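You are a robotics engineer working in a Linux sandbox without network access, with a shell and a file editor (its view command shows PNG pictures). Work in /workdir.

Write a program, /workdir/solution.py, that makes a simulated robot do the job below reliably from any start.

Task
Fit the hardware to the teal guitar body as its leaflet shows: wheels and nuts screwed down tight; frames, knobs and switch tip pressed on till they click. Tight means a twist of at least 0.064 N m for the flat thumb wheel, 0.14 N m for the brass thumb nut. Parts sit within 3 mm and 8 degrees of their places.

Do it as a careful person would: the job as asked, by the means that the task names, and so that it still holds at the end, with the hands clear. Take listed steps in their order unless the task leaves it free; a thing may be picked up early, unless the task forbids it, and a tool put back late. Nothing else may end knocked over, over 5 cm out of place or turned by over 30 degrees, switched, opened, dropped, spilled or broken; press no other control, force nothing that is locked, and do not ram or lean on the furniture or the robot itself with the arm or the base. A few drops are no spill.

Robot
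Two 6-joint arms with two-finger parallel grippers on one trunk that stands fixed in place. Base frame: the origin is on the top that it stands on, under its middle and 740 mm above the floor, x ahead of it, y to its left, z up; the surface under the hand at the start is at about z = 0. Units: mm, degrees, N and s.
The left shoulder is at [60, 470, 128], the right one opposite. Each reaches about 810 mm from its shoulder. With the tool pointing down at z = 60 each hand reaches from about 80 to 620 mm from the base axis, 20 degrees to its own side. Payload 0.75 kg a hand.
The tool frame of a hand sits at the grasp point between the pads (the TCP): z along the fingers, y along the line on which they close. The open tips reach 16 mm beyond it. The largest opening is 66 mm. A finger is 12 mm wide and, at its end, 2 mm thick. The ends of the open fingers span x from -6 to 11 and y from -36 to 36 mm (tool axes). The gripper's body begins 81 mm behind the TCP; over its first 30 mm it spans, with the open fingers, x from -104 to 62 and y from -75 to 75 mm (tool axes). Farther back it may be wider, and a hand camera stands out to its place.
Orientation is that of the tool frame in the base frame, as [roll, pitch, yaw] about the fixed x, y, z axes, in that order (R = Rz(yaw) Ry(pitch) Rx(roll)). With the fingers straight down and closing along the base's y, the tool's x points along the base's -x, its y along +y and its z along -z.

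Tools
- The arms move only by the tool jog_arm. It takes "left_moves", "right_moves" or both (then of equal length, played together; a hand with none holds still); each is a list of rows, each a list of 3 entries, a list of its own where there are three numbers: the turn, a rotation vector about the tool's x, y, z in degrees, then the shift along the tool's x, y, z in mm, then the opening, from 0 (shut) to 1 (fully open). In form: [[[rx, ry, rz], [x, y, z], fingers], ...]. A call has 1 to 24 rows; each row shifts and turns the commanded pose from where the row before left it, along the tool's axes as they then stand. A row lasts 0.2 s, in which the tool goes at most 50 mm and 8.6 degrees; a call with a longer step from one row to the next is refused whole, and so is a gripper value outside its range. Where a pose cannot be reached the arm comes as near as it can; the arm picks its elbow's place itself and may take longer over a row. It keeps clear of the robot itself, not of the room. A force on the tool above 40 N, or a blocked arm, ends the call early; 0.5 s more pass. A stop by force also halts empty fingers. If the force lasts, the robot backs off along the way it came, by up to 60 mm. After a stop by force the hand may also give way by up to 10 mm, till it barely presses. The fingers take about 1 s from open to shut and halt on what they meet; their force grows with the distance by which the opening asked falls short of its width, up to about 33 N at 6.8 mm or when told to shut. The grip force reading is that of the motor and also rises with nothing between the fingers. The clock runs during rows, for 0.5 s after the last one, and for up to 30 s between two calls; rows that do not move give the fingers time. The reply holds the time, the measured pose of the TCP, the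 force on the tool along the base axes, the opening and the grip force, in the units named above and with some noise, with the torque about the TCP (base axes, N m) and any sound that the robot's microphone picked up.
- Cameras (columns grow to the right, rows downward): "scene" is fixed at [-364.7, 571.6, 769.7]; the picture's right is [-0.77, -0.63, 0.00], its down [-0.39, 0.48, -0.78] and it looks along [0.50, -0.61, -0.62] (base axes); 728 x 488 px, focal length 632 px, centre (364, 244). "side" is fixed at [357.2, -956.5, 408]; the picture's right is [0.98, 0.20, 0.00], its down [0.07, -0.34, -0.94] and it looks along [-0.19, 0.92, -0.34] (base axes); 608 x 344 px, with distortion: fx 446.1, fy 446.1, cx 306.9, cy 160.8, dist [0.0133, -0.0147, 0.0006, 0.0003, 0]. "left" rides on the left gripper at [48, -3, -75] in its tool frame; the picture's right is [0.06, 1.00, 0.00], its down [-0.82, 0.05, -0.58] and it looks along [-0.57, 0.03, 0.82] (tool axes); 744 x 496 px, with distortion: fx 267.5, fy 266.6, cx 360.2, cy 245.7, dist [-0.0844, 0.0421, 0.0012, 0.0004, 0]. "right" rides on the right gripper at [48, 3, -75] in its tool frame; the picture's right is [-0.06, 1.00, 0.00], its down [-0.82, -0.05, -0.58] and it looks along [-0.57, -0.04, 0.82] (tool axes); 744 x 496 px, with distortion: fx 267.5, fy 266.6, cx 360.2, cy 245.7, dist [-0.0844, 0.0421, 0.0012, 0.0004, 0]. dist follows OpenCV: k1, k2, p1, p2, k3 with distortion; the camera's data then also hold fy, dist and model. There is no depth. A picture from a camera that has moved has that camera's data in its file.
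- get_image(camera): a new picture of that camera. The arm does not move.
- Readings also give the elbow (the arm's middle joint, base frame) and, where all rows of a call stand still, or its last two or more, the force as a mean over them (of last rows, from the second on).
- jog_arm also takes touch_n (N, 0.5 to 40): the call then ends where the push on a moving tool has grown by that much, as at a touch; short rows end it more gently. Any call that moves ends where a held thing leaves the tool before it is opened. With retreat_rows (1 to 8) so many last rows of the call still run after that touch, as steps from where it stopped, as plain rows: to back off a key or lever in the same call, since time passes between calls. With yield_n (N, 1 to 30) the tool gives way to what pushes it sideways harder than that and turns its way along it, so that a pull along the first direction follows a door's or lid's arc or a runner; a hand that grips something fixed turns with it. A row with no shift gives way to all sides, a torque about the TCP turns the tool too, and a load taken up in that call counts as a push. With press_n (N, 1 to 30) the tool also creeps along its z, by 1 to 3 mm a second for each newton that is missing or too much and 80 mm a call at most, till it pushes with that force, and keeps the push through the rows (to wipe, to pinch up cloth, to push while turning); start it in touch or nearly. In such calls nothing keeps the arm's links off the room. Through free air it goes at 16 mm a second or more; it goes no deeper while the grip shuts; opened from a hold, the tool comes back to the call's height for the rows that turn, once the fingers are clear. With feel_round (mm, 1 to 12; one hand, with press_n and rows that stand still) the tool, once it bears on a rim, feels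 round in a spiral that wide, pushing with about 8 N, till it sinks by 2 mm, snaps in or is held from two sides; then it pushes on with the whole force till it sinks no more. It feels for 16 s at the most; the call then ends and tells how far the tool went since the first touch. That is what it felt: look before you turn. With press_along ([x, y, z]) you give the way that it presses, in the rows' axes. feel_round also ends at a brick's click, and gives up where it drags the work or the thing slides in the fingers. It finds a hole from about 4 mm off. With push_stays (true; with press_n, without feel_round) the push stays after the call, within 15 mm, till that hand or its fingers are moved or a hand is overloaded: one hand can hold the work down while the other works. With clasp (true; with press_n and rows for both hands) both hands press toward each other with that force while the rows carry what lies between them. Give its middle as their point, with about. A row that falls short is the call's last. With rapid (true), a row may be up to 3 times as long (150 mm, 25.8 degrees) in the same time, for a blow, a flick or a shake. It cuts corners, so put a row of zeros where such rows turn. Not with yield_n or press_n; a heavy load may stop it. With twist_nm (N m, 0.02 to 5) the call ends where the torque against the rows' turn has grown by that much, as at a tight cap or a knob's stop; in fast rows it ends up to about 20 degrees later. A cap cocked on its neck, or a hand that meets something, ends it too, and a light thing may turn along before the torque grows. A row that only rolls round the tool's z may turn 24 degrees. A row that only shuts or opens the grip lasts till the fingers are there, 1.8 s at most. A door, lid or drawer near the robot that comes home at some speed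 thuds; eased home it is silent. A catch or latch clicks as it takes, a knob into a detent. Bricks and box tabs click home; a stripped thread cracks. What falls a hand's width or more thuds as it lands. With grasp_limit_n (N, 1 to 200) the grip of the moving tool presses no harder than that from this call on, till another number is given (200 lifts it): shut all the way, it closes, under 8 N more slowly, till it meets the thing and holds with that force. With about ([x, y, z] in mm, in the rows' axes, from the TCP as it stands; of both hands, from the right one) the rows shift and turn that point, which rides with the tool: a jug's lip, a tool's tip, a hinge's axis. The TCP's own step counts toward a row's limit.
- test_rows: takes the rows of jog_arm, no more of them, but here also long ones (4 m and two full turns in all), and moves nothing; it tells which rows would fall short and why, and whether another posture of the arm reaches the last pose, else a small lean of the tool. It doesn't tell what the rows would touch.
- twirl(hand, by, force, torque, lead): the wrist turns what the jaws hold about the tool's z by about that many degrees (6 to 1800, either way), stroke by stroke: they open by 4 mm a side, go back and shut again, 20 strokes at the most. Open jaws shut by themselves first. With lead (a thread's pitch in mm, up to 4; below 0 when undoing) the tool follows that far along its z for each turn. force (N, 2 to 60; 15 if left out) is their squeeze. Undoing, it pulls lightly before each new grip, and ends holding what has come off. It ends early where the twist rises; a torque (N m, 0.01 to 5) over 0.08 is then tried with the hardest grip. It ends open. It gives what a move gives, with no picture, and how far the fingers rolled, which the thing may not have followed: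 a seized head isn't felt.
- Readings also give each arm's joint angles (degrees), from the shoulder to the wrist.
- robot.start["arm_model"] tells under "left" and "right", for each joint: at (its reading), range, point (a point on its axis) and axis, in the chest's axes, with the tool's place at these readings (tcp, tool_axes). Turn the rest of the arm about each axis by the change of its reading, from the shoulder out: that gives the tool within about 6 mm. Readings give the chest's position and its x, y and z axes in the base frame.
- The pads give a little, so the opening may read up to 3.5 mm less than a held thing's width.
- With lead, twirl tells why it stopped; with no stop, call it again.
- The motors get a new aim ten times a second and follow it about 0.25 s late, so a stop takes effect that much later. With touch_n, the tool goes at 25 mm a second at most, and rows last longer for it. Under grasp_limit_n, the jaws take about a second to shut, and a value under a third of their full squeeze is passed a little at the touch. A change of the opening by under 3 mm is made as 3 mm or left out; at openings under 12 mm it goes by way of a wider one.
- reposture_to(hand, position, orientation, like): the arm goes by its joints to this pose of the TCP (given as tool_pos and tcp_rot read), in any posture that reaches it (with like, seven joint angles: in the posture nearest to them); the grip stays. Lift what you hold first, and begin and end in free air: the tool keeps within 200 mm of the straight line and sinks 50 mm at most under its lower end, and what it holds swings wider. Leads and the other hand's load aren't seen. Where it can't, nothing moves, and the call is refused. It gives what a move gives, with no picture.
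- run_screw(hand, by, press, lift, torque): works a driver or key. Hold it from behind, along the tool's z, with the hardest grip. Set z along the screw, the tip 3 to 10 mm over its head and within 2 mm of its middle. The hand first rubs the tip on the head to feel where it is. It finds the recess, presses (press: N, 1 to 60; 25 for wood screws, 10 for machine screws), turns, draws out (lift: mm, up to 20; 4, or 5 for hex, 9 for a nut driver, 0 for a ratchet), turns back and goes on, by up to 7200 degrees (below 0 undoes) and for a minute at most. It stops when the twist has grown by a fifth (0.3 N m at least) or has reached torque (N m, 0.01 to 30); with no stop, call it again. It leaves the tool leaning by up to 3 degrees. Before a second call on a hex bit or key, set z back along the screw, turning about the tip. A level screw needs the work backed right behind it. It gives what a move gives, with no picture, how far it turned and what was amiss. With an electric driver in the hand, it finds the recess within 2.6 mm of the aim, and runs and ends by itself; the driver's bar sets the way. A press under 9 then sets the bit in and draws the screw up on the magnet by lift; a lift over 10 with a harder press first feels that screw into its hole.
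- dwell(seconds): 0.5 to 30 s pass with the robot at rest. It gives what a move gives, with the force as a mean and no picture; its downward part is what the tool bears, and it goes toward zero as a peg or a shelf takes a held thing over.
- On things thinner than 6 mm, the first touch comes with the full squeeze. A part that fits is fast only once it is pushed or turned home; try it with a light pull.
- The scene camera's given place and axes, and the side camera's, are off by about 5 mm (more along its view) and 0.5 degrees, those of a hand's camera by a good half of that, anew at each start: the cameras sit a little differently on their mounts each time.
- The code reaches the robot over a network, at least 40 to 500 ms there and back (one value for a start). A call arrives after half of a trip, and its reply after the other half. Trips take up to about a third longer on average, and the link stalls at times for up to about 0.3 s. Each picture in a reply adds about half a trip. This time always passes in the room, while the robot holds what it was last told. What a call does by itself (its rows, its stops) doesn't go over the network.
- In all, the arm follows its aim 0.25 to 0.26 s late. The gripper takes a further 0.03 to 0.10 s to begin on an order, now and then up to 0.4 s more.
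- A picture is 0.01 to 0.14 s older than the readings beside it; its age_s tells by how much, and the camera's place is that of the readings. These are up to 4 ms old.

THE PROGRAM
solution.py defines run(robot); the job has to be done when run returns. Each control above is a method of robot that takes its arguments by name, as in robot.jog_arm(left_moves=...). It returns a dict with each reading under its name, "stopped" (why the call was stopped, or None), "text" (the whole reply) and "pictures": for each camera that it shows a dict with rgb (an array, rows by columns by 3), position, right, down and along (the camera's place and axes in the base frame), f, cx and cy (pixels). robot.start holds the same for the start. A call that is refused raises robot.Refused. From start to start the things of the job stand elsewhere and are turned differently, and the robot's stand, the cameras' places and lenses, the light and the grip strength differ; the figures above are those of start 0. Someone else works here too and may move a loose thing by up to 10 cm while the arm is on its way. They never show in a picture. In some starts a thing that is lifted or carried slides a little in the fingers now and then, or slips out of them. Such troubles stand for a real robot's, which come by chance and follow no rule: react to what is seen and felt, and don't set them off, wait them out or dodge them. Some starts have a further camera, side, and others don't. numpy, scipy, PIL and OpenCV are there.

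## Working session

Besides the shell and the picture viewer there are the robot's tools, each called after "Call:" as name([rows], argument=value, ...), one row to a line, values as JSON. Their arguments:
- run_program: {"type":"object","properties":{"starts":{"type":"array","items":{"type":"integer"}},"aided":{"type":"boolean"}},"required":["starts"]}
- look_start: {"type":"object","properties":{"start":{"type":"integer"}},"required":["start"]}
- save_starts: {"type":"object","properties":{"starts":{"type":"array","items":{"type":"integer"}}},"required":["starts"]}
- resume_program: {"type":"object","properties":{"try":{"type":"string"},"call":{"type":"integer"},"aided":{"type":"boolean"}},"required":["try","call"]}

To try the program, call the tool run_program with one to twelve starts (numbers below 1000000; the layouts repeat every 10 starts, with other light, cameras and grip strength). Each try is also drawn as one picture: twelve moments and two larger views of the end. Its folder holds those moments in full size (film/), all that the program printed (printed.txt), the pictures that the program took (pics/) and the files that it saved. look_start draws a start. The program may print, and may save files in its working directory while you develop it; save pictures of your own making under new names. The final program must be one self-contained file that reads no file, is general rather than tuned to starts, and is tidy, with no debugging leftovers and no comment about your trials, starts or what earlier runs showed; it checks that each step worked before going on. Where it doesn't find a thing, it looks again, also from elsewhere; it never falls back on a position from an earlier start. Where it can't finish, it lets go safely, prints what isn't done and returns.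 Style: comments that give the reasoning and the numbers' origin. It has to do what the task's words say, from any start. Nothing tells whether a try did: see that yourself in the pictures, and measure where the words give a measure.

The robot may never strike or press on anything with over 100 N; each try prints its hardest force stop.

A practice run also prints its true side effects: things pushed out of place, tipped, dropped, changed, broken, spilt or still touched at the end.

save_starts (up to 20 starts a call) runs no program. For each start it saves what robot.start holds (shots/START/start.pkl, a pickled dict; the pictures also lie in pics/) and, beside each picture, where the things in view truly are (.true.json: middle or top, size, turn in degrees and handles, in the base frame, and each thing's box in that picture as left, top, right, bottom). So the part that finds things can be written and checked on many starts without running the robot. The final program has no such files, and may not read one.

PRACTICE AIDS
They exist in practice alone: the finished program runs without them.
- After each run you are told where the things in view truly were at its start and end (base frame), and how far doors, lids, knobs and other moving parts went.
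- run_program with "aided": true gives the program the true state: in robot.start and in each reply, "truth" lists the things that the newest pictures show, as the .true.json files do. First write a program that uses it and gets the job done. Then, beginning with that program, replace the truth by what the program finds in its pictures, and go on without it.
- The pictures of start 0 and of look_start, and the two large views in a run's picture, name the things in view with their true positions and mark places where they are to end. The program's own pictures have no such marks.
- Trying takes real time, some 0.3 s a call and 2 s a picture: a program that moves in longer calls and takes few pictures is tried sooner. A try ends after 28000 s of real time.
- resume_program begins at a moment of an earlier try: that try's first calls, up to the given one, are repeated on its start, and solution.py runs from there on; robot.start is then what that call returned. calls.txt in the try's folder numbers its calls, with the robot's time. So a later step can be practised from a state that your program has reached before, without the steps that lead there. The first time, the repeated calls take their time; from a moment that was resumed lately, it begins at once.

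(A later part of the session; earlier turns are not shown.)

```bash
cd /workdir && cat src/7_find.py; cat dev/harness.py mk.sh dev/all.py tmp/s.sh tmp/n.sh
```

```text
# ---------------------------------------------------------------- finding the parts

class Mosaic:
    """The edges of many pictures, laid into a plan of the bench at any height.

    Only edges that truly lie at that height fall on the same spot in all the pictures.
    """

    CELL, BLUR = 1.5, 1.6
    SLANT = 1.2   # tangent of the steepest slant at which a picture is still used

    def __init__(self, pictures):
        self.pictures = pictures
        eyes = np.array([picture.camera[:3, 3] for picture in pictures])
        self.corner = (eyes[:, :2] - eyes[:, 2:]).min(0).clip((-100, -560), None)
        far = (eyes[:, :2] + eyes[:, 2:]).max(0).clip(None, (720, 560))
        self.size = tuple(((far - self.corner) / self.CELL).astype(int))
        cells = np.stack(np.meshgrid(*[np.arange(2, n, 4) for n in self.size], indexing="ij"), -1)
        points = np.dstack([self.corner + cells * self.CELL, np.full(cells.shape[:2], 15)])
        views = sum(picture.shows(picture.pixels(points)) & self.steep(points - picture.camera[:3, 3])
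                    for picture in pictures)
        self.views = cv2.resize(views.astype(np.float32), self.size[::-1]).clip(1, None)

    def steep(self, rays):
        return norm(rays[..., :2], axis=-1) < -self.SLANT * rays[..., 2]

    def draw(self, points, steps, weights, size):
        """Two planes with the length of the edges in each cell, by their doubled direction angle."""
        cells = np.round(points / self.CELL).astype(int)
        inside = np.all((cells >= 0) & (cells < size), axis=1)
        values = (weights * (steps @ (1, 1j)) ** 2 / (norm(steps, axis=1) + 1e-9))[inside]
        index = np.ravel_multi_index(cells[inside].T, size)
        return [np.bincount(index, part, np.prod(size)).reshape(size).astype(np.float32)
                for part in (values.real, values.imag)]

    def plan(self, height):
        ends, weights = [], []
        for picture in self.pictures:
            rays, strength = picture.edge_rays()
            rays, eye = rays @ picture.camera[:3, :3].T, picture.camera[:3, 3]
            steep = self.steep(rays[:, 0])
            ends.append(eye[:2] + rays[steep, :, :2] / rays[steep, :, 2:] * (height - eye[2]))
            weights.append(strength[steep])
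        ends = np.vstack(ends) - self.corner
        planes = self.draw(ends.mean(1), ends[:, 1] - ends[:, 0], np.concatenate(weights), self.size)
        planes = [cv2.GaussianBlur(plane / self.views, (0, 0), self.BLUR / self.CELL) for plane in planes]
        return [plane / (np.hypot(*planes) / 0.4).clip(1) for plane in planes]

    def matches(self, shape, rest, period, allowed, count):
        """The poses at which a shape, lying as in rest but shifted and turned, fits the edges best."""
        points, directions = shape.contour(apply(inv(rest), (0, 0, 1e4)), smallest=8)
        points, directions = apply(rest, points), directions @ rest[:3, :3].T
        height = np.percentile(points[:, 2], 60)
        top = np.abs(points[:, 2] - height) < (3.5 if lean(rest) < 0.1 else 9)
        points, directions = points[top], directions[top]
        across = points[:, :2] / np.abs(points[:, :2]).max(0)
        sides = np.eye(4)[np.c_[across, -across].argmax(1)]
        radius = norm(points[:, :2], axis=1).max()
        half, planes, found = int(radius / self.CELL) + 2, self.plan(height), []
        for yaw in np.arange(0, max(period, 1e-3), min(3.5 / radius, 0.26)):
            at, along = (apply(turn(2, yaw), a)[:, :2] for a in (points, directions))
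            pattern = self.draw(at + half * self.CELL, along, 1 / len(at), (2 * half + 1,) * 2)
            score = sum(cv2.filter2D(a, -1, b, borderType=cv2.BORDER_CONSTANT) for a, b in zip(planes, pattern))
            peaks = np.argwhere((score > 0.1) & (score >= 0.9 * cv2.dilate(score, np.ones((5, 5)))))
            peaks = peaks[allowed(self.corner + peaks * self.CELL)]
            # One long edge can outdo a small part, so the two weakest of its four sides count.
            wanted = (along @ (1, 1j)) ** 2
            uv = (peaks[:, None] + at / self.CELL)[..., ::-1]
            each = lookup(planes[0], uv) * wanted.real + lookup(planes[1], uv) * wanted.imag
            merit = np.sort(each @ sides / sides.sum(0).clip(1), axis=1)[:, :2].mean(1)
            found += [(merit[i], self.corner + peaks[i] * self.CELL, yaw) for i in np.argsort(-merit)[:200]]
        chosen = []
        for merit, at, yaw in sorted(found, key=lambda f: -f[0]):
            if len(chosen) < count and all(norm(at - T[:2, 3] + rest[:2, 3]) > 9 for T in chosen):
                chosen.append(standing(*at, 0, yaw) @ rest)
        return chosen


def shown(picture, shape, T):
    """The share of a shape's edges that a picture can show."""
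    points = shape.contour(apply(inv(T), picture.camera[:3, 3]))[0]
    seen = apply(inv(picture.camera) @ T, points)
    return np.mean((seen[:, 2] > 15) & picture.shows(picture.project(seen)))


def appraise(pictures, shape, T, others=()):
    """Fit a shape in each of the nearest pictures that show it: its pose, mean support and the fits."""
    centre = apply(T, corner_points(shape).mean(0))
    near = sorted(pictures, key=lambda picture: norm(picture.camera[:3, 3] - centre))[:8]
    fits = [(picture, fit([picture], shape, T, (2, 2, 0.7, 0.01, 0.01, 0.07), others,
                          (3, 2, 1.5), pivot=shift(*centre)))
            for picture in [picture for picture in near if shown(picture, shape, T) > 0.75][:4]]
    if not fits:
        return T, 0.0, []
    weights = np.array([f.support for _, f in fits]) + 1e-3
    step = np.average([to_vector(inv(T) @ f.pose) for _, f in fits], 0, weights ** 4)
    return T @ from_vector(step), weights.mean(), fits


def tint(picture, shape, T):
    """A shape's colour against the wood round it, as logarithms: brightness, and blue over red."""
    rims = corner_points(shape)
    centre = rims.mean(0)
    inside = picture.pixels(apply(T, centre + 0.75 * (rims - centre)))
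    around = picture.pixels(apply(T, centre) + along_circle(norm(rims - centre, axis=1).max() + 12, 0)[0])
    rgb, wood = (lookup(picture.fine, uv[picture.shows(uv) | ~picture.shows(uv).any()]) + 3
                 for uv in (inside, around))
    rgb = np.log(rgb / np.median(wood, 0))
    return np.percentile(rgb.mean(1), 35), np.median(rgb[:, 2] - rgb[:, 0])


def colour_gap(kind, fits):
    """How unlike the kind a fitted thing looks."""
    if kind.shape is PICKUP:
        # Glare can make a black cover bright, but never over half as bright as its steel poles.
        poles = np.array([points.mean(0) for points, _ in PICKUP.marks])
        cover, steel = ([np.median(lookup(picture.fine, picture.pixels(apply(f.pose, points)))) + 3
                         for picture, f in fits] for points in (poles * (0, 1, 1), poles))
        return float((np.mean(np.divide(cover, steel)) > 0.7) != (kind is SILVER_PICKUP))
    # Glare bleaches brass, so the yellowest view counts.
    tints = np.array([tint(picture, kind.shape, f.pose) for picture, f in fits])
    return (0.3 * abs(tints[:, 0].mean().clip(BLACK[0], SILVER[0]) - kind.colour[0])
            + abs(tints[:, 1].min().clip(-0.3, 0.4) - np.clip(kind.colour[1], -0.3, 0.4)))


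def underside(kind, T):
    return apply(T, corner_points(kind.shape))[:, 2].min()


def middle(kind, T):
    return apply(T, (0, 0, kind.height / 2))


def rests(kind, odd):
    """The ways in which a part may lie, each with the turn after which it looks the same.

    The odd ones are on the guitar, half on a rack's edge, on its side and upside down.
    """
    upright = np.eye(4), 0 if kind.spins == ROUND else 2 * np.pi / kind.spins
    on_side = lying(kind), 2 * np.pi
    usual, period = on_side if kind is SWITCH_TIP else upright
    if not odd:
        return [(shift(z=z) @ usual, period) for z in (*kind.perches, 0)]
    ways = [(shift(z=z) @ usual, period) for z in (6, BODY_HEIGHT) if z not in kind.perches]
    if kind.spins == ROUND and kind.height > 5:
        other, period = upright if kind is SWITCH_TIP else on_side
        ways += [(shift(z=z) @ other, period) for z in (0, BODY_HEIGHT)]
        for angle in (-20, 20) if kind is SWITCH_TIP else (18, 32):
            tipped = turn(0, angle * DEG) @ usual
            ways.append((shift(z=-underside(kind, tipped)) @ tipped, 2 * np.pi))
    return ways


def spot(picture, kind, T, reach, floors):
    """Fit a part that lies within reach of the pose T, in a picture from close by.

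    floors are the heights of what it may lie on; with more than one it may also be tilted.
    """
    centre, upright = shift(*middle(kind, T)), lean(T) < 8 * DEG
    if kind.spins < ROUND:
        yaws = np.arange(-0.6 * reach, 0.6 * reach + 1, 2)
    else:
        yaws = [0] if upright or reach < 5 else np.arange(0, 360, 15)
    lifts = np.subtract(floors, underside(kind, T)) if reach > 5 else [0]
    poses = [shift(z=z) @ centre @ turn(2, yaw * DEG) @ inv(centre) @ T for yaw in yaws for z in lifts]
    spin = 1e-4 if kind.spins == ROUND and upright else 0.1

    def refit(start, tilt):
        return fit([picture], kind.shape, start, (4, 4, 1.2, tilt, tilt, spin), pivot=shift(*middle(kind, start)))

    starts = search([picture], kind.shape, poses, grid((reach, 0.8), (reach, 0.8), (0, 1)), keep=5)
    best = max((refit(start, 0.01) for start in starts), key=lambda f: f.support)
    if len(floors) > 1 and best.support < 0.75:
        tilted = max((refit(refit(start, 0.2).pose, 0.2) for start in starts), key=lambda f: f.support)
        return tilted if tilted.support > best.support + 0.15 else best
    return best


def squared(kind, grip):
    """A part's pose in the tool's axes once the jaws have squared it up and centred it."""
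    centre, axis = apply(grip, (0, 0, kind.grip)), grip[:3, 2]
    across = grip[:3, 0] * np.sign(grip[1, 0]) if kind.spins < ROUND else (0, 1, 0) - axis[1] * axis
    righting = Rotation.align_vectors([(0, 1, 0)], [across])[0].as_matrix()
    return pose(righting, centre * (1, 0, 1)) @ shift(*-centre) @ grip


def spot_in_hand(pictures, kind, grip):
    """Fit a held part, in the tool's axes.  It can only slide down, or turn about the closing line."""
    down = -pictures[-1].tool[2, :3]
    pads = shift(*PAD) @ turn(1, np.arctan2(down[0], down[2]))
    pictures = [copy(picture) for picture in pictures]
    for picture in pictures:
        picture.camera = picture.arm.mount
    spread = np.array([0.7, 0.3, 1.6, 0.015, 0.03, 0.1 if kind is PICKGUARD else 0.015])
    near = fit(pictures, kind.shape, grip, spread, pivot=pads)
    if near.support < 0.9:
        poses = [pads @ turn(1, a * DEG) @ inv(pads) @ grip for a in range(-24, 25, 4)]
        far = max((fit(pictures, kind.shape, T, spread * (2, 1, 1, 1, 3, 1), pivot=pads)
                   for T in search(pictures, kind.shape, poses, grid((9, 0.7), (0, 1), (9, 0.7)))),
                  key=lambda f: f.support)
        if far.support > near.support + 0.15:
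            return far
    return near


def spot_body(picture, body, others, reach=0):
    """Fit the body near a pose; others are the things that may hide some of it."""
    starts = [body]
    if reach:
        starts += search([picture], BODY, [body @ turn(2, a * DEG) for a in range(-4, 5)],
                         grid((reach, 1), (reach, 1), (0, 1)), blur=1.5, keep=2)
    return max((fit([picture], BODY, T, (3, 3, 2, 0.01, 0.01, 0.02), others, (5, 3, 2, 1.5)) for T in starts),
               key=lambda f: f.support)


def disc(radius, at):
    return along_circle(radius, 0, at)[0][:, :2]


class Part:
    def __init__(self, kind, pose):
        self.kind, self.pose = kind, pose


class Bench:
    """What is known to be where."""

    LEAST_SUPPORT = 0.5   # true parts have 0.55 to 1 in views from above, other things under 0.45

    def __init__(self, arms, body):
        self.body, self.loose, self.done, self.racks = body, [], [], {}
        self.phantoms = []   # where a part seemed to be from afar, and was not
        # Till the leaflet has been found, all the bench behind the guitar is left alone.
        self.card, self.card_margin = standing(*apply(body, (175, 60, 0))[:2], 0), 90
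        octagon = 110 * np.c_[np.cos((np.arange(8) + 0.5) * np.pi / 4), np.sin((np.arange(8) + 0.5) * np.pi / 4)]
        # The robot's trunk and the arms' feet, and the other jobs that lie left and right of this one.
        self.fixtures = [(75, disc(48, (0, 0))), (500, disc(30, (-15, 0))),
                         (40, rectangle(1000, 400, (300, 675))), (300, rectangle(300, 400, (660, 700))),
                         (100, rectangle(1000, 300, (300, -750)))]
        for arm in arms:
            self.fixtures += [(14, octagon + arm.shoulder[:2]), (300, disc(66, arm.shoulder[:2]))]

    def seat(self, step, body=None):
        return (self.body if body is None else body) @ standing(*step.at, step.seat, step.yaw)

    def fitted(self, body=None):
        return [(step.kind.shape, self.seat(step, body)) for step in self.done]

    def terrain(self, without=None, racks=True):
        things = [(BODY, self.body)] + self.fitted()
        things += [(part.kind.shape, part.pose) for part in self.loose if part is not without]
        things += list(self.racks.items()) if racks else []
        found = [column for thing in things for column in columns(*thing)]
        found.append((self.body[2, 3], apply(self.body, body_outline(6)[0])[:, :2]))
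        # The leaflet leans back as a staircase; behind it stands the wall.
        for depth in range(0, 160, 10):
            strip = rectangle(200 - depth, CARD_WIDTH + 2 * self.card_margin, (100 + depth / 2, 0))
            found.append(((depth + 15) * np.tan(CARD_SLOPE), apply(self.card, np.c_[strip, np.zeros(4)])[:, :2]))
        found.append((500, rectangle(400, 1800, (self.card[0, 3] + 360, 0))))
        return Terrain(self.fixtures + found)

    def find_card(self, pictures):
        starts = [self.card @ turn(2, yaw * DEG) @ turn(1, -CARD_SLOPE) for yaw in np.arange(-9, 10, 1.5)]
        best = max((fit(pictures, CARD, T, (20, 20, 2, 0.003, 0.003, 0.1), pivot=shift(*T[:3, 3]), reaches=(8, 5, 3, 2))
                    for T in search(pictures, CARD, starts, grid((75, 3), (120, 3), (0, 1)), blur=2.5)),
                   key=lambda f: f.support)
        if best.support > 0.35:
            self.card, self.card_margin = standing(*best.pose[:2, 3], 0, heading(best.pose)), 10

    def floors(self, part):
        """The heights at which a part may lie, going by what is within 12 mm of it."""
        kind, floor = part.kind, underside(part.kind, part.pose)
        if floor > 9:
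            return [floor]
        around = apply(part.pose, corner_points(kind.shape))[:, None, :2] + disc(12, (0, 0))
        heights = self.terrain(without=part).height(around)
        return [z for z in (0, 6) if np.any(np.abs(heights - z) < 2)] or [floor]

    def missing(self, kind):
        wanted = sum(step.kind is kind and step not in self.done for step in STEPS)
        return wanted - sum(part.kind is kind for part in self.loose)

    def find_parts(self, pictures):
        """Add the missing parts that the pictures show to the loose ones."""
        mosaic = Mosaic(pictures)
        for odd in (False, True):
            for kind in KINDS:
                if self.missing(kind) > 0:
                    self.find_kind(kind, mosaic, odd)

    def find_kind(self, kind, mosaic, odd):
        terrain, found = self.terrain(racks=False), []
        for rest, period in rests(kind, odd):
            floor = underside(kind, rest)
            for T in mosaic.matches(kind.shape, rest, period, lambda at: terrain.bears(at, floor), 6):
                T, support, fits = appraise(mosaic.pictures, kind.shape, T)
                if support > self.LEAST_SUPPORT and all(norm(middle(kind, T) - at) > 8 for at in self.phantoms):
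                    gap = colour_gap(kind, fits) if floor < BODY_HEIGHT / 2 else 0
                    note('   cand', kind.name, fmt(T), round(support, 2), round(gap, 2), len(fits))   #D
                    found += [(support - gap / 2, T)] if gap < 0.55 else []
        for _, T in sorted(found, key=lambda f: -f[0]):
            rims = apply(T, corner_points(kind.shape))
            if self.missing(kind) > 0 and terrain.bears(rims, rims[:, 2].min()).mean() > 0.8:
                self.loose.append(Part(kind, T))
                terrain = self.terrain(racks=False)

    def find_racks(self, pictures):
        """The racks lie under the parts that are perched on them."""
        wheels, rings, guards = ([part.pose[:3, 3] for part in self.loose if part.kind is kind
                                  and abs(part.pose[2, 3] - kind.perches[0]) < 4]
                                 for kind in (THUMB_WHEEL, SWITCH_RING, PICKGUARD))
        if len(wheels) == 2:
            x, y, _ = wheels[1] - wheels[0]
            options = [standing(*np.mean(wheels, 0)[:2], 0, np.arctan2(y, x) + side * np.pi / 2) for side in (-1, 1)]
            self.racks[WHEEL_RACK] = max(options, key=lambda T: fit(pictures, WHEEL_RACK, T, [0.1] * 3 + [1e-3] * 3, reaches=(3,)).support)
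        if rings and guards:
            x, y, _ = guards[0] - rings[0]
            self.racks[RING_RACK] = standing(*rings[0][:2], 0, np.arctan2(y, x))


# ================================================================ DEV ONLY
import pickle, time, traceback, os
np.set_printoptions(precision=2, suppress=True, linewidth=220)
class Spy:
    def __init__(s, robot):
        s._r = robot; s.start = robot.start; s.Refused = robot.Refused; s.log = []; s.n = 0; s.truth = {}; s.notes = open('notes.txt', 'w')
        s.take(robot.start)
    def take(s, r):
        s.last_truth = r.get('truth')
    def __getattr__(s, name):
        f = getattr(s._r, name)
        def g(**k):
            t = time.time()
            try: r = f(**k)
            except s.Refused as e:
                s.n += 1; note('REFUSED', name, e); raise
            s.n += 1
            if name == 'get_image': s.take(r)
            s.log.append((s.n, name, k, {a: b for a, b in r.items() if a != 'pictures'} if isinstance(r, dict) else r))
            if name != 'get_image' and 'every row is in reach' not in r['text']:
                txt = r['text'] if isinstance(r, dict) else str(r)
                ex = [l for l in txt.split('\n') if l and not l.startswith(('left_', 'right_', 'chest', 'clock', 'stops so far')) and 'joints allow' not in l]
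                if ex or r.get('stopped'): note('  <', name if name != 'jog_arm' else '', *(f'{a}={np.round(b, 2) if a != "hand" else b}' for a, b in k.items() if not a.endswith('moves')), short(' | '.join(ex) or str(r.get('stopped'))))
            return r
        return g
SPY = None
def short(t):
    for a, b in (('; the commanded pose is now the measured one', ' [cmd=meas]'), ("; the commanded pose now lies on the row's line, as far along as the tool got", ' [cmd on line]'), ('stopped in row', 'row'), (' (right hand)', ''), (' (left hand)', ''), ('tool went since the first touch', 'went'), ('the force on the tool changed by as much as was asked', 'touch'), ('the torque grew by the amount asked', 'twist'), ('it sank and bears again, or is held from two sides', 'sank')): t = t.replace(a, b)
    return t[:400]
def note(*a):
    print(f'[{SPY.n}]' if SPY else '', *a, file=SPY.notes if SPY else None, flush=True)
def fmt(T):
    return '(%.1f %.1f %.1f|%.1f %.1f %.1f)' % (*T[:3, 3], *Rotation.from_matrix(T[:3, :3]).as_euler('xyz', degrees=True))
def fv(T):
    v = to_vector(T); return '(%.2f %.2f %.2f|%.2f %.2f %.2f)' % (*v[:3], *(v[3:] / DEG))
def overlay(picture, items, name, zoom=2, crop=None):
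    im = (255 * (picture.lens['rgb'] / 255.) ** .7).astype(np.uint8)[:, :, ::-1]
    im = cv2.resize(im, None, fx=zoom, fy=zoom, interpolation=cv2.INTER_CUBIC)
    for k, (shape, T) in enumerate(items):
        pts, _ = visible_edges(picture, shape, T, [it for j, it in enumerate(items) if j != k and hasattr(it[0], 'hides')])
        for u, v in (picture.pixels(apply(T, pts)) + .5) * zoom - .5:
            cv2.circle(im, (int(u * 8), int(v * 8)), 6, [(0, 0, 255), (255, 0, 255), (0, 255, 0), (255, 128, 0)][k % 4], -1, cv2.LINE_AA, 3)
    if crop: im = im[crop[1] * zoom:crop[3] * zoom, crop[0] * zoom:crop[2] * zoom]
    cv2.putText(im, str(name), (4, 16), 0, .55, (0, 255, 255), 1)
    if name: cv2.imwrite(f'o_{SPY.n if SPY else 0:04d}_{name}.jpg', im, [1, 88])
    return im
KEPT = []
def keep(picture, tag='', **extra):
    KEPT.append(dict(n=SPY.n, tag=tag, data=picture.lens, camera=picture.camera, tool=getattr(picture, 'tool', None), q=getattr(picture, 'q', None), free=picture.free > .5, truth=SPY.last_truth, **extra))
def dev(main):
    def run(robot):
        global SPY
        SPY = Spy(robot); t = time.time(); c = time.process_time()
        try: main(SPY)
        except Exception: note(traceback.format_exc()); print(traceback.format_exc()[-700:])
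        finally:
            note('real %.0f cpu %.0f' % (time.time() - t, time.process_time() - c))
            pickle.dump(SPY.log, open('log.pkl', 'wb')); pickle.dump(KEPT, open('kept.pkl', 'wb'))
    return run

def crop(p, items, at, name, size=360, **extra):
    keep(p, name, **extra); r = max(75, 1.25 * np.abs(p.pixels(apply(items[0][1], corner_points(items[0][0]))) - p.pixels(np.array([at]))).max()) if items else 110
    uv = p.pixels(np.array([at]))[0]; z = size / 2 / r
    M = np.array([[z, 0, z * (r - uv[0])], [0, z, z * (r - uv[1])]])
    im = cv2.warpAffine((255 * (p.lens['rgb'] / 255) ** .7).astype(np.uint8)[:, :, ::-1], M, (size, size), flags=cv2.INTER_CUBIC)
    for k, (shape, T) in enumerate(items[:2]):
        pts, _ = visible_edges(p, shape, T, [it for j, it in enumerate(items) if j != k])
        for u, v in p.pixels(apply(T, pts)) @ M[:, :2].T + M[:, 2]: cv2.circle(im, (int(u * 8), int(v * 8)), 6, [(0, 0, 255), (255, 0, 255)][k], -1, cv2.LINE_AA, 3)
    cv2.putText(im, f'{SPY.n} {name}', (3, 14), 0, .5, (0, 255, 255), 1); cv2.imwrite(f'c_{SPY.n:04d}.jpg', im, [1, 90])
def truth_of(step, T):
    ts = [t for t in SPY.log[-1][3].get('truth') or SPY.last_truth or [] if step.kind.name.split()[-1] == t['name'].split()[-1]]
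    if not ts: return ''
    t = min(ts, key=lambda t: norm(np.array(t['centre'][:2]) - T[:2, 3])); return f"T{t['centre'][:2]} yaw {t['yaw']} tilt {t['tilt']} z {t['foot_top_z']}"
#!/bin/bash
# usage: mk.sh [dev script]  -> builds solution.py
cd /workdir
if [ -z "$1" ]; then cat src/[0-9]*.py > solution.py; else cat src/[0-9]*.py dev/harness.py "$@" > solution.py; fi
python3 -m py_compile solution.py && wc -l solution.py
run = dev(lambda robot: Job(robot).run(STEPS))
#!/bin/bash
# compact per-step summary: s.sh RUN
python3 - "$@" <<'P'
import sys,re,glob
for d in sorted(glob.glob(f'/workdir/runs/{sys.argv[1]}*')):
    out=[]; L=open(d+'/notes.txt').read().split('\n')
    for l in L:
        m=re.match(r'\[(\d+)\] +(.*)',l)
        if not m:
            if 'Error' in l or 'Trouble:' in l: out.append(' !!'+l[:150])
            continue
        n,t=m.groups(); w=t.split()
        if w[0]=='=====': out.append(f' |{w[1]}' if w[-1]=='0' else '')
        elif w[0]=='TROUBLE': out.append(f' @{n}!{re.sub(r"stopped in row .*?: ","",t[8:])[:28]}!')
        elif w[0] in('felt','reset','seek','again','drag'): out.append(w[0][0])
        elif t.startswith('put down'): out.append('P')
        elif w[0]=='missing' and w[1]!='[]': out.append(' '+t)
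        elif w[0]=='real': out.append(' '+t)
        elif w[0]=='REFUSED': out.append(' REFUSED')
    print(d.split('/')[-1]+':'+''.join(out))
P
cat /workdir/runs/$1*/notes.txt | sed 's/  */ /g; s/\.0\([],| )]\)/\1/g' | cut -c1-${2:-200}
```

```bash
cd /workdir && cat src/2_shapes.py src/4_vision.py
```

```text
# ---------------------------------------------------------------- shapes

def along_edges(corners, z, step=2.0, closed=True):
    """Points on a polygon's sides, clear of its corners, and the sides' directions."""
    corners = np.array(corners, float)
    ends = np.roll(corners, -1, 0)
    points, directions = [], []
    for a, b in list(zip(corners, ends))[:None if closed else -1]:
        n = max(2, int(norm(b - a) / step))
        points.append(a + (np.arange(n)[:, None] + 1) / (n + 1) * (b - a))
        directions.append(np.tile((b - a) / norm(b - a), (n, 1)))
    points, directions = np.vstack(points), np.vstack(directions)
    return np.c_[points, np.full(len(points), z)], np.c_[directions, np.zeros(len(points))]


def along_circle(radius, z, at=(0, 0)):
    a = np.linspace(0, 2 * np.pi, int(np.clip(4 * radius, 14, 48)), endpoint=False)
    return (np.c_[at[0] + radius * np.cos(a), at[1] + radius * np.sin(a), 0 * a + z],
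            np.c_[-np.sin(a), np.cos(a), 0 * a])


def rectangle(width, length, at=(0, 0)):
    return np.array([(-1, -1), (1, -1), (1, 1), (-1, 1)]) * (width / 2, length / 2) + at


class Solid:
    """An upright convex column from z0 to z1: the base of Cylinder and Prism.

    edges names those that show in a picture: "top", "foot" and "sides".
    """

    def contour(self, eye):
        for name, (points, directions), faces_eye in (("top", self.top, eye[2] > self.z1),
                                                      ("foot", self.foot, eye[2] < self.z0)):
            if name in self.edges:
                outward = np.c_[directions[:, 1], -directions[:, 0]]
                keep = faces_eye | ((outward * (eye[:2] - points[:, :2])).sum(1) > 0)
                yield points[keep], directions[keep]
        n = int((self.z1 - self.z0) / 1.6) - 1
        if "sides" in self.edges and n > 1:
            for a, b in self.uprights(eye):
                a, b = np.r_[a, self.z0], np.r_[b, self.z1]
                yield np.linspace(a, b, n + 2)[1:-1], np.tile((b - a) / norm(b - a), (n, 1))

    def hides(self, points, eye, margin):
        """Which points have this solid, grown by margin, between them and the eye."""
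        ray = eye - points
        rise = np.where(np.abs(ray[:, 2]) < 1e-6, 1e-6, ray[:, 2])
        a, b = (self.z0 - margin - points[:, 2]) / rise, (self.z1 + margin - points[:, 2]) / rise
        enter, leave = np.maximum(np.minimum(a, b), 0), np.minimum(np.maximum(a, b), 1)
        return (enter < leave) & self.crossed(points[:, :2], ray[:, :2], enter, leave, margin)


class Cylinder(Solid):
    def __init__(self, radius, z0, z1, at=(0, 0), edges="top foot sides", top_radius=None):
        self.radius, self.top_radius = radius, top_radius or radius
        self.z0, self.z1, self.at, self.edges = z0, z1, np.array(at, float), edges
        self.top, self.foot = along_circle(self.top_radius, z1, at), along_circle(radius, z0, at)

    def uprights(self, eye):
        off = eye[:2] - self.at
        widening = (self.top_radius - self.radius) / (self.z1 - self.z0)
        radius = self.radius + widening * (eye[2] - self.z0)
        if norm(off) < abs(radius) + 0.2 * abs(eye[2] - self.z1):   # seen end on
            return []
        a = np.arctan2(off[1], off[0]) + np.array([-1, 1]) * np.arccos(radius / norm(off))
        return [(self.at + self.radius * d, self.at + self.top_radius * d)
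                for d in np.c_[np.cos(a), np.sin(a)]]

    def crossed(self, start, ray, enter, leave, margin):
        start = start - self.at
        t = np.clip(-(start * ray).sum(1) / ((ray * ray).sum(1) + 1e-9), enter, leave)
        return norm(start + t[:, None] * ray, axis=1) < self.top_radius + margin


class Prism(Solid):
    def __init__(self, corners, z0, z1, edges="top foot sides"):
        self.corners, self.z0, self.z1, self.edges = np.array(corners, float), z0, z1, edges
        self.top, self.foot = along_edges(corners, z1), along_edges(corners, z0)
        side = np.roll(self.corners, -1, 0) - self.corners
        self.normals = np.c_[side[:, 1], -side[:, 0]] / norm(side, axis=1)[:, None]

    def uprights(self, eye):
        near = (self.normals * (eye[:2] - self.corners)).sum(1) > 0
        return [(corner, corner) for corner in self.corners[near != np.roll(near, 1)]]

    def crossed(self, start, ray, enter, leave, margin):
        room = (self.normals * self.corners).sum(1) + margin - start @ self.normals.T
        rate = ray @ self.normals.T
        t = room / np.where(np.abs(rate) < 1e-9, 1e-9, rate)
        enter = np.maximum(enter, np.where(rate < 0, t, -np.inf).max(1))
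        return enter < np.minimum(leave, np.where(rate >= 0, t, np.inf).min(1))


class Shape:
    """Solids, plus lines drawn on faces that look up (marks) or down (undermarks)."""

    def __init__(self, solids, marks=(), undermarks=()):
        self.solids, self.marks, self.undermarks = list(solids), list(marks), list(undermarks)

    def contour(self, eye, smallest=0):
        """Points on the edges that the eye can see, and the edges' directions."""
        lines = [line for solid in self.solids for line in solid.contour(eye)]
        lines += [line for line in self.marks if eye[2] > line[0][0, 2]]
        lines += [line for line in self.undermarks if eye[2] < line[0][0, 2]]
        lines = [line for line in lines if len(line[0]) and np.ptp(line[0], axis=0).max() > smallest]
        points, directions = (np.vstack(a) for a in zip(*lines))
        # Where an edge is foreshortened its points would pile up, so they are thinned out.
        length = norm(np.cross(directions, points - eye), axis=1) / norm(points - eye, axis=1)
        seen = (np.diff(np.floor(np.cumsum(np.minimum(1.2 * length, 1))), prepend=0) > 0)
        seen &= (length > 0.2) & ~self.hides(points, eye, -0.4)
        return points[seen], directions[seen]

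    def hides(self, points, eye, margin):
        return np.any([solid.hides(points, eye, margin) for solid in self.solids], axis=0)


# ---------------------------------------------------------------- pictures

# Straight edges of one finger (start and end; tool axes, y counted from the fingertip's face).
FINGER_EDGES = np.array([
    [(7.9, 0.0, 16.28), (-0.88, -0.05, 16.22)], [(-1.35, 0.08, 15.36), (-25.45, 6.71, -51.95)],
    [(8.64, 1.61, 17.22), (18.67, 25.1, -34.39)], [(9.71, 7.21, -42.16), (6.06, 3.48, -18.22)],
    [(10.55, 6.88, -42.96), (17.04, 7.93, -49.88)], [(9.11, 8.28, -54.92), (-5.6, 7.38, -55.4)],
    [(25.19, 14.99, -43.3), (25.47, 20.58, -43.11)]])
# Two rings of points that together cover a finger as its camera sees it.
FINGER_COVER = [
    [(8, 0, 16.3), (8.5, 1.9, 16.3), (18.7, 25.1, -34.4), (25.2, 23, -43.2), (26, 30, -44),
     (30, 30, -54), (22, 34, -66), (-20, 30, -76), (-34, 9, -76), (-25.5, 6.7, -52), (-1.1, 0, 16.2)],
    [(25.2, 8, -43.2), (25.4, 26, -43.2), (22, 26, -60), (22, 8, -60)]]
EDGE_MIN = 0.025   # wood grain and shadow rims stay below this contrast per pixel


def lookup(image, uv):
    """An image's values at any array of (column, row) positions."""
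    flat = np.asarray(uv, np.float32).reshape(-1, 2)
    rows = -(-len(flat) // 1024)    # remap wants a 2-D array of moderate size
    grid = np.zeros((max(rows, 1) * 1024, 2), np.float32)
    grid[:len(flat)] = flat
    values = cv2.remap(image, grid.reshape(-1, 1024, 2), None, cv2.INTER_LINEAR,
                       borderMode=cv2.BORDER_REPLICATE)
    return values.reshape(-1, *image.shape[2:])[:len(flat)].reshape(uv.shape[:-1] + image.shape[2:])


class Picture:
    """A camera picture with the pose from which it was taken."""

    def __init__(self, data, camera=None):
        self.lens = data
        u, _, v = np.linalg.svd(np.array([data["right"], data["down"], data["along"]]).T)
        self.told = pose(u @ v, data["position"])
        self.camera = self.told if camera is None else camera
        rgb = data["rgb"].astype(np.float32)
        self.fine = cv2.GaussianBlur(rgb, (0, 0), 0.7)
        self.soft = cv2.GaussianBlur(rgb, (0, 0), 3.0)
        self.free = np.zeros(rgb.shape[:2], np.float32)
        self.free[4:-4, 4:-4] = 1
        self._field = self._rays = None

    def project(self, points):
        """Pixels of points given in the camera's axes."""
        lens = self.lens
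        x, y = (points[..., i] / np.maximum(points[..., 2], 1e-3) for i in (0, 1))
        k1, k2, p1, p2, k3 = lens.get("dist", np.zeros(5))
        r = np.minimum(x * x + y * y, 9.0)
        s = 1 + r * (k1 + r * (k2 + r * k3))
        u = x * s + 2 * p1 * x * y + p2 * (r + 2 * x * x)
        v = y * s + p1 * (r + 2 * y * y) + 2 * p2 * x * y
        return np.stack([lens["f"] * u + lens["cx"], lens.get("fy", lens["f"]) * v + lens["cy"]],
                        -1).clip(-5000, 5000)

    def pixels(self, points):
        return self.project(apply(inv(self.camera), points))

    def shows(self, uv):
        return lookup(self.free, uv) > 0.99

    def mask_fingers(self, mount, width):
        for ring in FINGER_COVER:
            ring = np.array(ring) + (0, width / 2, 0)
            ring = np.vstack([np.linspace(a, b, 6) for a, b in zip(ring, np.roll(ring, -1, 0))])
            for side in (-1, 1):
                points = apply(inv(mount), ring * (1, side, 1))
                points[:, 2] = np.maximum(points[:, 2], norm(points[:, :2], axis=1) / 2.5)
                polygon = [self.project(points).round().astype(np.int32)]
                cv2.fillPoly(self.free, polygon, 0)
                cv2.polylines(self.free, polygon, True, 0, 6)

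    def across(self, points, directions):
        """Pixels of edge points (camera axes), and the picture's directions across the edges."""
        uv = self.project(points)
        t = self.project(points + 0.2 * directions) - uv
        t /= norm(t, axis=1)[:, None] + 1e-9
        return uv, np.c_[t[:, 1], -t[:, 0]]

    def find_edges(self, uv, normals, reach):
        """Distance along each normal to the likeliest edge within reach, and its contrast.

        Contrast is what the fine picture's slope has over the soft one's: that keeps the
        sharp rims of things and drops the rims of shadows.  It is taken relative to the
        brightness, as black parts often lie in the hand's own shadow.
        """
        steps = np.arange(-reach - 1.5, reach + 1.51, 0.5)
        line = uv[:, None] + steps[None, :, None] * normals[:, None]
        aside = np.c_[-normals[:, 1], normals[:, 0]][:, None]
        fine = sum(lookup(self.fine, line + k * aside) for k in (-1, 0, 1)) / 3
        soft = lookup(self.soft, line)
        slope, soft_slope = (norm(a[:, 4:] - a[:, :-4], axis=2) / 2 for a in (fine, soft))
        contrast = (slope - soft_slope) / (np.minimum(soft[:, 2:-2].mean(2), 70) + 12)
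        before, here, after = slope[:, :-2], slope[:, 1:-1], slope[:, 2:]
        contrast = np.maximum(contrast[:, 1:-1], 0) * ((here >= before) & (here >= after))
        steps = steps[3:-3]
        merit = contrast / (contrast + 0.08) * np.exp(-0.5 * (steps / (0.8 * reach)) ** 2)
        best = np.arange(len(uv)), merit.argmax(1)
        peak = 0.25 * (before - after)[best] / np.minimum((before - 2 * here + after)[best], -1e-6)
        return steps[best[1]] + peak.clip(-0.5, 0.5), contrast[best]

    def edge_field(self):
        """Edge contrast with doubled direction angle, so that crossing edges cancel."""
        if self._field is None:
            terms = []
            for image in (self.fine, self.soft):
                gx, gy = (cv2.Sobel(image, -1, *d, scale=1 / 8) for d in ((1, 0), (0, 1)))
                terms.append([cv2.transform(a, np.ones((1, 3))) for a in (gx * gx, gy * gy, gx * gy)])
            (xx, yy, xy), (soft_xx, soft_yy, _) = terms
            contrast = np.maximum(np.sqrt(xx + yy) - np.sqrt(soft_xx + soft_yy), 0)
            contrast /= np.minimum(self.soft.mean(2), 70) + 12
            weight = contrast / (contrast + 0.06) / (xx + yy + 1e-6) * self.free
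            self._field = np.dstack([(xx - yy) * weight, 2 * xy * weight])
        return self._field

    def edge_rays(self):
        """For each pixel on an edge: the rays to its two ends (camera axes), and its strength."""
        if self._rays is None:
            field = self.edge_field()
            strength, angle = norm(field, axis=2), np.arctan2(field[..., 1], field[..., 0]) / 2
            slopes = [(3000 * strength * f(angle)).astype(np.int16) for f in (np.cos, np.sin)]
            at = np.nonzero(cv2.Canny(*slopes, 950, 1300, L2gradient=True))
            half = 0.5 * np.c_[-np.sin(angle[at]), np.cos(angle[at])]
            uv = np.stack([np.c_[at[1], at[0]] + side * half for side in (-1, 1)], 1)
            lens = self.lens
            matrix = np.array([[lens["f"], 0, lens["cx"]], [0, lens["fy"], lens["cy"]], [0, 0, 1]])
            rays = cv2.undistortPoints(uv.reshape(-1, 1, 2), matrix, np.array(lens["dist"], float))
            self._rays = np.dstack([rays.reshape(-1, 2, 2), np.ones((len(uv), 2))]), strength[at]
        return self._rays


Fit = namedtuple("Fit", "pose support count information")


def visible_edges(picture, shape, T, others=()):
    """The shape's edge points (its own axes) that the picture can show, with their directions.

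    others are (shape, pose) of things that may stand in the way.
    """
    eye = picture.camera[:3, 3]
    points, directions = shape.contour(apply(inv(T), eye))
    seen = apply(inv(picture.camera) @ T, points)
    keep = (seen[:, 2] > 15) & picture.shows(picture.project(seen))
    points, directions = points[keep], directions[keep]
    for other, place in others:
        keep = ~other.hides(apply(inv(place) @ T, points), apply(inv(place), eye), 1.2)
        points, directions = points[keep], directions[keep]
    return points, directions


def fit(pictures, shape, start, spread, others=(), reaches=(4, 3, 2, 1.5), pivot=None, prior=None):
    """Move a shape from the pose start till its edges lie on the edges in the pictures.

    spread is the doubt (3 shifts, 3 turns) in the pose prior, in the axes of pivot.  Support
    is the share of the shape's visible edge points that found an edge within a pixel.
    """
    prior = start if prior is None else prior
    pivot = prior if pivot is None else pivot
    T, weights = start, 1 / np.asarray(spread, float) ** 2
    for reach in reaches:
        jacobians, misses, trusts = [np.zeros((0, 6))], [np.zeros(0)], [np.zeros(0)]
        for picture in pictures:
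            points, directions = visible_edges(picture, shape, T, others)
            to_camera = inv(picture.camera) @ T
            seen = apply(to_camera, points)
            uv, normals = picture.across(seen, directions @ to_camera[:3, :3].T)
            miss, contrast = picture.find_edges(uv, normals, reach)
            axes = (inv(picture.camera) @ pivot)[:3, :3].T
            rate = np.stack([((picture.project(seen + 0.01 * a) - uv) * normals).sum(1)
                             for a in axes], 1) / 0.01
            jacobians.append(np.c_[rate, np.cross(apply(inv(pivot) @ T, points), rate)])
            misses.append(miss)
            trusts.append((contrast > EDGE_MIN) * contrast / (contrast + 0.04))
        J, miss, trust = np.vstack(jacobians), np.concatenate(misses), np.concatenate(trusts)
        moved, step = to_vector(inv(pivot) @ T @ inv(prior) @ pivot), np.zeros(6)
        for _ in range(4):
            # Neighbouring points err alike, so each counts as good to 1 px only.
            w = trust / (1 + ((miss - J @ step) / (0.35 * reach)) ** 2)
            information = J.T @ (w[:, None] * J)
            step = np.linalg.solve(information + np.diag(weights), J.T @ (w * miss) - weights * moved)
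        T = pivot @ from_vector(step) @ inv(pivot) @ T
    hits = (trust > 0) & (np.abs(miss - J @ step) < 1.0)
    return Fit(T, hits.sum() / max(len(hits), 1), len(hits), information)


def grid(*ranges):
    """All combinations of steps, from (half width, step) for each axis."""
    axes = [np.arange(-int(half / step), int(half / step) + 1) * step for half, step in ranges]
    return np.stack(np.meshgrid(*axes, indexing="ij"), -1).reshape(-1, len(axes))


def search(pictures, shape, poses, offsets, blur=1.0, keep=3):
    """The best distinct placements among the poses shifted by the offsets (base axes)."""
    fields = [cv2.GaussianBlur(picture.edge_field(), (0, 0), blur) for picture in pictures]
    found = []
    for T in poses:
        score = np.zeros(len(offsets))
        for picture, field in zip(pictures, fields):
            points, directions = shape.contour(apply(inv(T), picture.camera[:3, 3]))
            every = max(1, len(points) // 70)
            to_camera = inv(picture.camera) @ T
            seen = apply(to_camera, points[::every])
            _, n = picture.across(seen, directions[::every] @ to_camera[:3, :3].T)
            uv = picture.project(seen[None] + (offsets @ picture.camera[:3, :3])[:, None])
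            wanted = np.c_[n[:, 0] ** 2 - n[:, 1] ** 2, 2 * n[:, 0] * n[:, 1]]
            score += (lookup(field, uv) * wanted).sum(2).mean(1)
        for _ in range(keep):
            best = score.argmax()
            found.append((score[best], shift(*offsets[best]) @ T))
            score[norm(offsets - offsets[best], axis=1) < 3] = -1
    chosen = []
    for _, T in sorted(found, key=lambda f: -f[0]):
        steps = [to_vector(inv(other) @ T) for other in chosen]
        if all(norm(s[:3]) > 2.5 or norm(s[3:]) > 8 * DEG for s in steps):
            chosen.append(T)
        if len(chosen) == keep:
            break
    return chosen


class Fingers:
    """Both fingers' edges, as a shape in the tool's axes."""

    def __init__(self, width):
        lines = [(np.linspace(0.15, 0.85, n)[:, None] * (b - a) + a + (0, width / 2, 0),
                  np.tile((b - a) / norm(b - a), (n, 1)))
                 for (a, b), n in zip(FINGER_EDGES, (8, 24, 18, 6, 5, 6, 5))]
        self.lines = [np.vstack([a, a * (1, -1, 1)]) for a in map(np.vstack, zip(*lines))]

    def contour(self, eye):
        return self.lines


def find_mount(data, told, width):
    """The camera's true pose on its hand, from where the open fingers show in a picture."""
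    picture, fingers = Picture(data, told), Fingers(width)
    spread = [2.5] * 3 + [0.25 * DEG] * 3
    fits = [fit([picture], fingers, T, spread, reaches=(6, 4, 3, 2, 1.5), prior=np.eye(4),
                pivot=shift(*told[:3, 3]))
            for T in search([picture], fingers, [np.eye(4)], grid(*[(7, 0.7)] * 3), blur=2.0)]
    best = max(fits, key=lambda f: f.support)
    return inv(best.pose) @ told, best.support


def search_body(picture):
    """Rough poses of the body: its outline has teal on the inside and none outside."""
    red, green, blue = cv2.split(picture.soft)
    teal = ((np.minimum(green, blue + 0.15 * green) - red) / (green + 15) / 0.25).clip(0, 1)
    teal = cv2.GaussianBlur((teal - 0.4) * picture.free, (0, 0), 2)
    floor = np.c_[grid((480, 4), (480, 4)), np.full(241 * 241, BODY_HEIGHT)] + (330, 0, 0)
    seen = apply(inv(picture.camera), floor)
    plan = (lookup(teal, picture.project(seen)) * (seen[:, 2] > 30)).reshape(241, 241)
    found = []
    for yaw in np.arange(-40, 41, 2.5) * DEG:
        ring = apply(turn(2, yaw), body_outline(6.0)[0])[:, 1::-1] / 4 + 70
        inside = cv2.fillPoly(np.zeros((141, 141), np.float32), [ring.round().astype(np.int32)], 1)
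        pattern = 2 * inside - cv2.dilate(inside, np.ones((13, 13)))
        score = cv2.filter2D(plan.astype(np.float32), -1, pattern, borderType=cv2.BORDER_CONSTANT)
        found.append((score.max(), standing(*floor[score.argmax()], yaw)))
    return max(found, key=lambda f: f[0])[1]
```

```bash
cd /workdir && tmp/s.sh 020; tmp/n.sh 020_start0 170 | awk '/===== 2 /,0' | grep -v cand | head -150
```

```text
020_start0: |0 |1 |2 |3 @255!the force on the tool passed! @279!it did not click!r @297!the arm cannot get there! @300!there is no place to put it ! @303!there is no place to put it ! !!<run_path>.Trouble: there is no place to put it down real 225 cpu 23
020_start2: |0 |1 |2 |3 |4aa |5aaa |6 |7 |8aaa |9aaaaaa |10 |11 |12P |13 |14 |15 |16 real 905 cpu 42
020_start4: |0 |1 |2 |3 @255!it did not click! @274!it did not click!r @290!the arm cannot get there!P @305!the grip does not suit the p! @339!it did not click!P |4aaa |5aaa |6 |7 |8 @583!the held thing left the tool!aaa |9s @714!the hand met something on it!s @738!it lies where no hand can ta! @740!it lies where no hand can ta! @742!it lies where no hand can ta! @744!it lies where no hand can ta! |10f |11 |12 @807!it lies where no hand can ta! @809!it lies where no hand can ta! @811!it lies where no hand can ta! @813!it lies where no hand can ta! @815!it lies where no hand can ta! |13 |14 |15 |16 real 699 cpu 42
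[189] ===== 2 pickup frame 0
[191] plan pickup frame left 1 (314.6 324 0.4|-0.3 0 111.6) tool (317.3 325 18.7|-0 -0.3 21.6) True
[194] spot (0.50 1.02 -0.28|0.11 0.12 0.06) z -0.2 0.77 355
[196] spot (0.20 0.03 0.02|0.06 0.22 -0.05) z -0.3 0.82 356
[199] at grip [-0.67 -0.35 0.15]
[200] shut 45.7 [-1.54 0.15 -0.93]
[203] in hand (0.47 -0.00 -0.18|0.31 0.06 0.01) 0.77 319 w 45.7
[203] body (1.18 2.23 -0.98|-0.09 0.18 -0.08) 0.96 141
[203] pickup (-0.35 -0.29 -0.04|-0.07 -0.01 0.98) 0.86
[205] in hand (0.43 0.00 -0.17|0.34 0.24 -0.04) 0.81 638 w 45.7
[205] body (-0.14 -0.16 0.11|0.01 0.02 -0.01) 0.98 156
[205] pickup (-0.32 -0.26 -0.05|-0.06 0.00 1.09) 0.82
[207] in hand (0.42 0.02 -0.15|0.51 0.31 -0.09) 0.82 957 w 45.7
[207] body (0.03 -0.10 -0.15|-0.04 -0.12 -0.08) 0.97 120
[207] pickup (-0.23 -0.24 -0.05|-0.09 0.00 1.10) 0.84
[208] hover [-0.14 -0.27 3.19]
[209] lower 7 [-0.47 -0.63 -4.12] [ 1.3 -1.2 2.4]
[210] lower 7 [ -0.21 0.26 -10.81] [ 1.7 -0.7 3.2]
[211] lower 7 [ 1.03 0.03 -15.03] [ 2.5 -3.2 8. ]
[213] lower 7 [ -0.18 0.55 -15.14] [-1.5 1.6 9.01]
[213] lowered [ 0.17 0.21 -15.14] of 15.3 T[340, 29] yaw -89 tilt 0 z [43, 52]
[214] push 12 [ 0.02 0.01 -0.11] [ 3.54 -6.14 15.53] 45.7 []
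[215] push 16 [-0.06 0.14 -0.23] [ 0.95 -1.75 16.61] 45.7 []
[216] < heard: snap
[216] push 20 [ 0.45 -0.7 -1.24] [ 3.71 -5.45 20.91] 45.7 ['snap']
[220] body (-0.22 -0.06 -0.14|-0.08 -0.09 0.12) 0.95 126
[220] pickup (0.10 0.35 -0.08|0.16 -0.01 1.03) 0.86
[220] inspect (-0.12 -0.61 -0.21|-0.47 0.01 -0.24) 0.94 159 T[340, 28] yaw -89 tilt 0 z [42, 51]
[220] ===== 3 pickup frame 0
[221] plan pickup frame left 3.2 (194 273.6 0.2|-0.2 0.1 118.8) tool (200 277 17|-0.1 19.8 28.7) True
[223] spot (0.40 0.54 0.13|0.30 0.15 -0.22) z -0.1 0.74 352
[225] spot (0.05 -0.18 -0.16|0.24 0.09 0.05) z -0.5 0.75 352
[228] at grip [0.94 0.04 0.39]
[229] shut 45.7 [ 0.84 -0.3 0.31]
[233] in hand (0.15 0.00 -0.59|0.10 0.39 0.18) 0.81 327 w 45.7
[233] body (1.31 1.84 -1.80|0.07 0.37 0.08) 0.98 226
[233] pickup (0.63 0.78 -0.04|-0.07 0.02 -0.05) 0.89
[235] in hand (0.16 -0.01 -0.53|-0.02 0.32 0.16) 0.81 654 w 45.7
[235] body (-0.00 -0.08 0.08|-0.02 -0.04 -0.02) 0.98 208
[235] pickup (0.55 0.77 -0.07|-0.06 0.03 0.02) 0.81
[237] in hand (0.16 -0.01 -0.48|-0.07 0.29 0.15) 0.82 981 w 45.7
[237] body (-0.10 0.08 0.29|-0.02 0.00 0.01) 0.98 208
[237] pickup (0.61 0.72 -0.08|-0.06 0.02 -0.05) 0.8
[241] hover [-1.21 -0.77 4.57]
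[242] lower 7 [ 1.58 -0.76 -1.8 ] [ 1.4 -6.8 7.2]
[243] lower 7 [ 1.67 -1. -6.98] [ 3.5 -9.2 6.1]
[245] lower 7 [-0.38 0.5 -9.39] [1.99 0.59 8.42]
[247] lower 7 [ 0.57 -0.08 -15.39] [ 4.34 -4.58 7.48]
[249] lower 7 [ 0.31 -0.13 -15.57] [1.64 1.64 9.69]
[249] lowered [ 2.17 -0.71 -15.57] of 15.3 T[340, -57] yaw 90 tilt 1 z [43, 53]
[250] push 12 [0.05 0.13 0.22] [ 6.56 -7.75 15.41] 45.7 []
[251] push 16 [-0.07 0.19 0.39] [ 8.16 -8.97 19.57] 45.7 []
[252] push 20 [-0.05 0.14 0.48] [ 9.69 -10.06 23.82] 45.7 []
[253] push 24 [-0.07 0.23 0.45] [ 7.09 -0.35 25.98] 45.7 []
[254] push 28 [-0.07 0.22 0.53] [10.72 -7.15 31.99] 45.7 []
[255] < row 3: the force on the tool passed its limit at 43 N (the readings are from after the stop) [cmd=meas]
[255] TROUBLE stopped in row 3 (left hand): the force on the tool passed its limit at 43 N (the readings are from after the stop)
[257] ===== 3 pickup frame 1
[259] in hand (0.45 -0.05 -1.11|0.18 4.89 0.86) 0.8 323 w 45.7
[259] body (0.04 0.11 -1.55|0.05 0.31 -0.01) 0.97 218
[259] pickup (0.37 0.58 -0.04|-0.06 0.02 0.67) 0.93
[261] in hand (0.46 -0.04 -1.09|0.33 5.00 0.88) 0.82 646 w 45.7
[261] body (0.31 -0.26 -0.06|0.01 -0.02 -0.03) 0.96 225
[261] pickup (0.30 0.58 -0.04|-0.11 0.01 0.57) 0.86
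[263] in hand (0.45 -0.01 -0.97|0.37 5.09 0.85) 0.82 969 w 45.7
[263] body (-0.10 0.13 0.06|-0.02 -0.02 0.01) 0.98 199
[263] pickup (0.25 0.66 -0.07|-0.07 0.01 0.75) 0.88
[267] hover [ 0.17 -1.43 9.19]
[268] lower 7 [-0.84 0.11 -0.19] [ 2.4 -7. 3.4]
[269] lower 7 [ 0.6 -0.04 -4.28] [-0.4 0.2 4.7]
[271] lower 7 [-1.73 0.1 -7.11] [-1.21 6.68 4.04]
[273] lower 7 [-0.32 -0.29 -8.28] [ 3.2 -3.52 9.85]
[273] lowered [-1.46 -0.24 -8.28] of 15.3 T[336, -57] yaw 91 tilt 11 z [42, 68]
[274] push 12 [-0.38 0.15 -0.14] [ 2.9 0.56 12.57] 45.7 []
[275] push 16 [-0.78 0.08 -0.34] [ 3.86 -0.48 15.2 ] 46.1 []
[276] push 20 [-0.97 0.15 -0.45] [ 3.09 3.11 18.48] 46.1 []
[277] push 24 [-1.38 0.05 -0.96] [ 6.46 -3.01 24.42] 46.1 []
[278] push 28 [-1.79 0.12 -1.26] [ 4.78 4.36 25.1 ] 46.2 []
[279] push 32 [-2.64 -0.18 -2.26] [ 7.97 -1.9 27.85] 46.6 []
[279] TROUBLE it did not click
[281] ===== 3 pickup frame 2
[283] in hand (1.30 -0.15 -2.63|0.57 16.15 2.01) 0.78 320 w 46.4
[283] body (0.08 0.18 -1.73|0.08 0.30 0.00) 0.97 219
[283] pickup (0.75 0.71 -0.02|-0.09 0.02 -0.15) 0.88
[285] in hand (1.34 0.03 -3.08|1.82 16.79 2.13) 0.85 634 w 46.4
[285] body (0.98 0.01 0.08|-0.04 -0.09 0.07) 0.93 225
[285] pickup (0.53 0.82 -0.05|-0.14 0.02 -0.13) 0.94
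[287] in hand (1.39 0.05 -3.08|2.02 16.88 2.13) 0.85 951 w 46.4
[287] body (-0.30 0.46 -0.11|0.02 -0.01 0.03) 0.94 197
[287] pickup (0.65 0.84 -0.08|-0.16 -0.00 -0.05) 0.83
[291] hover [0.75 1.6 1.83]
[293] lower 7 [ 0.7 2.1 -0.24] [-4.19 7.31 5.68]
[295] lower 7 [ 0.59 1.07 -0.22] [ 2.77 -5.31 9.81]
[296] < press_n=5 feel_round=3 press_along=[ 0.04 -0.05 1. ] left hand out of reach, approached as far as the arm can: row 10 (row 10: the arm is stretched; short by 0 mm
[297] reset [ 0.09 -0.17 -0.01] [-0.4 1.1 8.8]
[297] TROUBLE the arm cannot get there
[299] ===== 3 pickup frame 3
[300] in hand (0.14 0.17 -0.51|-1.15 -0.59 -1.40) 0.88 315 w 45.9
[300] TROUBLE there is no place to put it down
[302] ===== 3 pickup frame 4
[303] in hand (0.02 0.01 -0.01|-0.21 0.09 -0.03) 0.87 315 w 45.9
[303] TROUBLE there is no place to put it down
[306] in hand (0.01 0.03 -0.02|-0.28 0.10 -0.05) 0.81 315 w 45.9
[306] Traceback (most recent call last):
 File "solution.py", line 1948, in run
 try: main(SPY)
 ~~~~^^^^^
 File "solution.py", line 1968, in <lambda>
 run = dev(lambda robot: Job(robot).run(STEPS))
 ~~~~~~~~~~~~~~^^^^^^^
 File "solution.py", line 1888, in run
 self.do(step)
 ~~~~~~~^^^^^^
 File "solution.py", line 1879, in do
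 self.put_down()
 ~~~~~~~~~~~~~^^
 File "solution.py", line 1669, in put_down
 raise Trouble("there is no place to put it down")
<run_path>.Trouble: there is no place to put it down

[306] real 225 cpu 23
```

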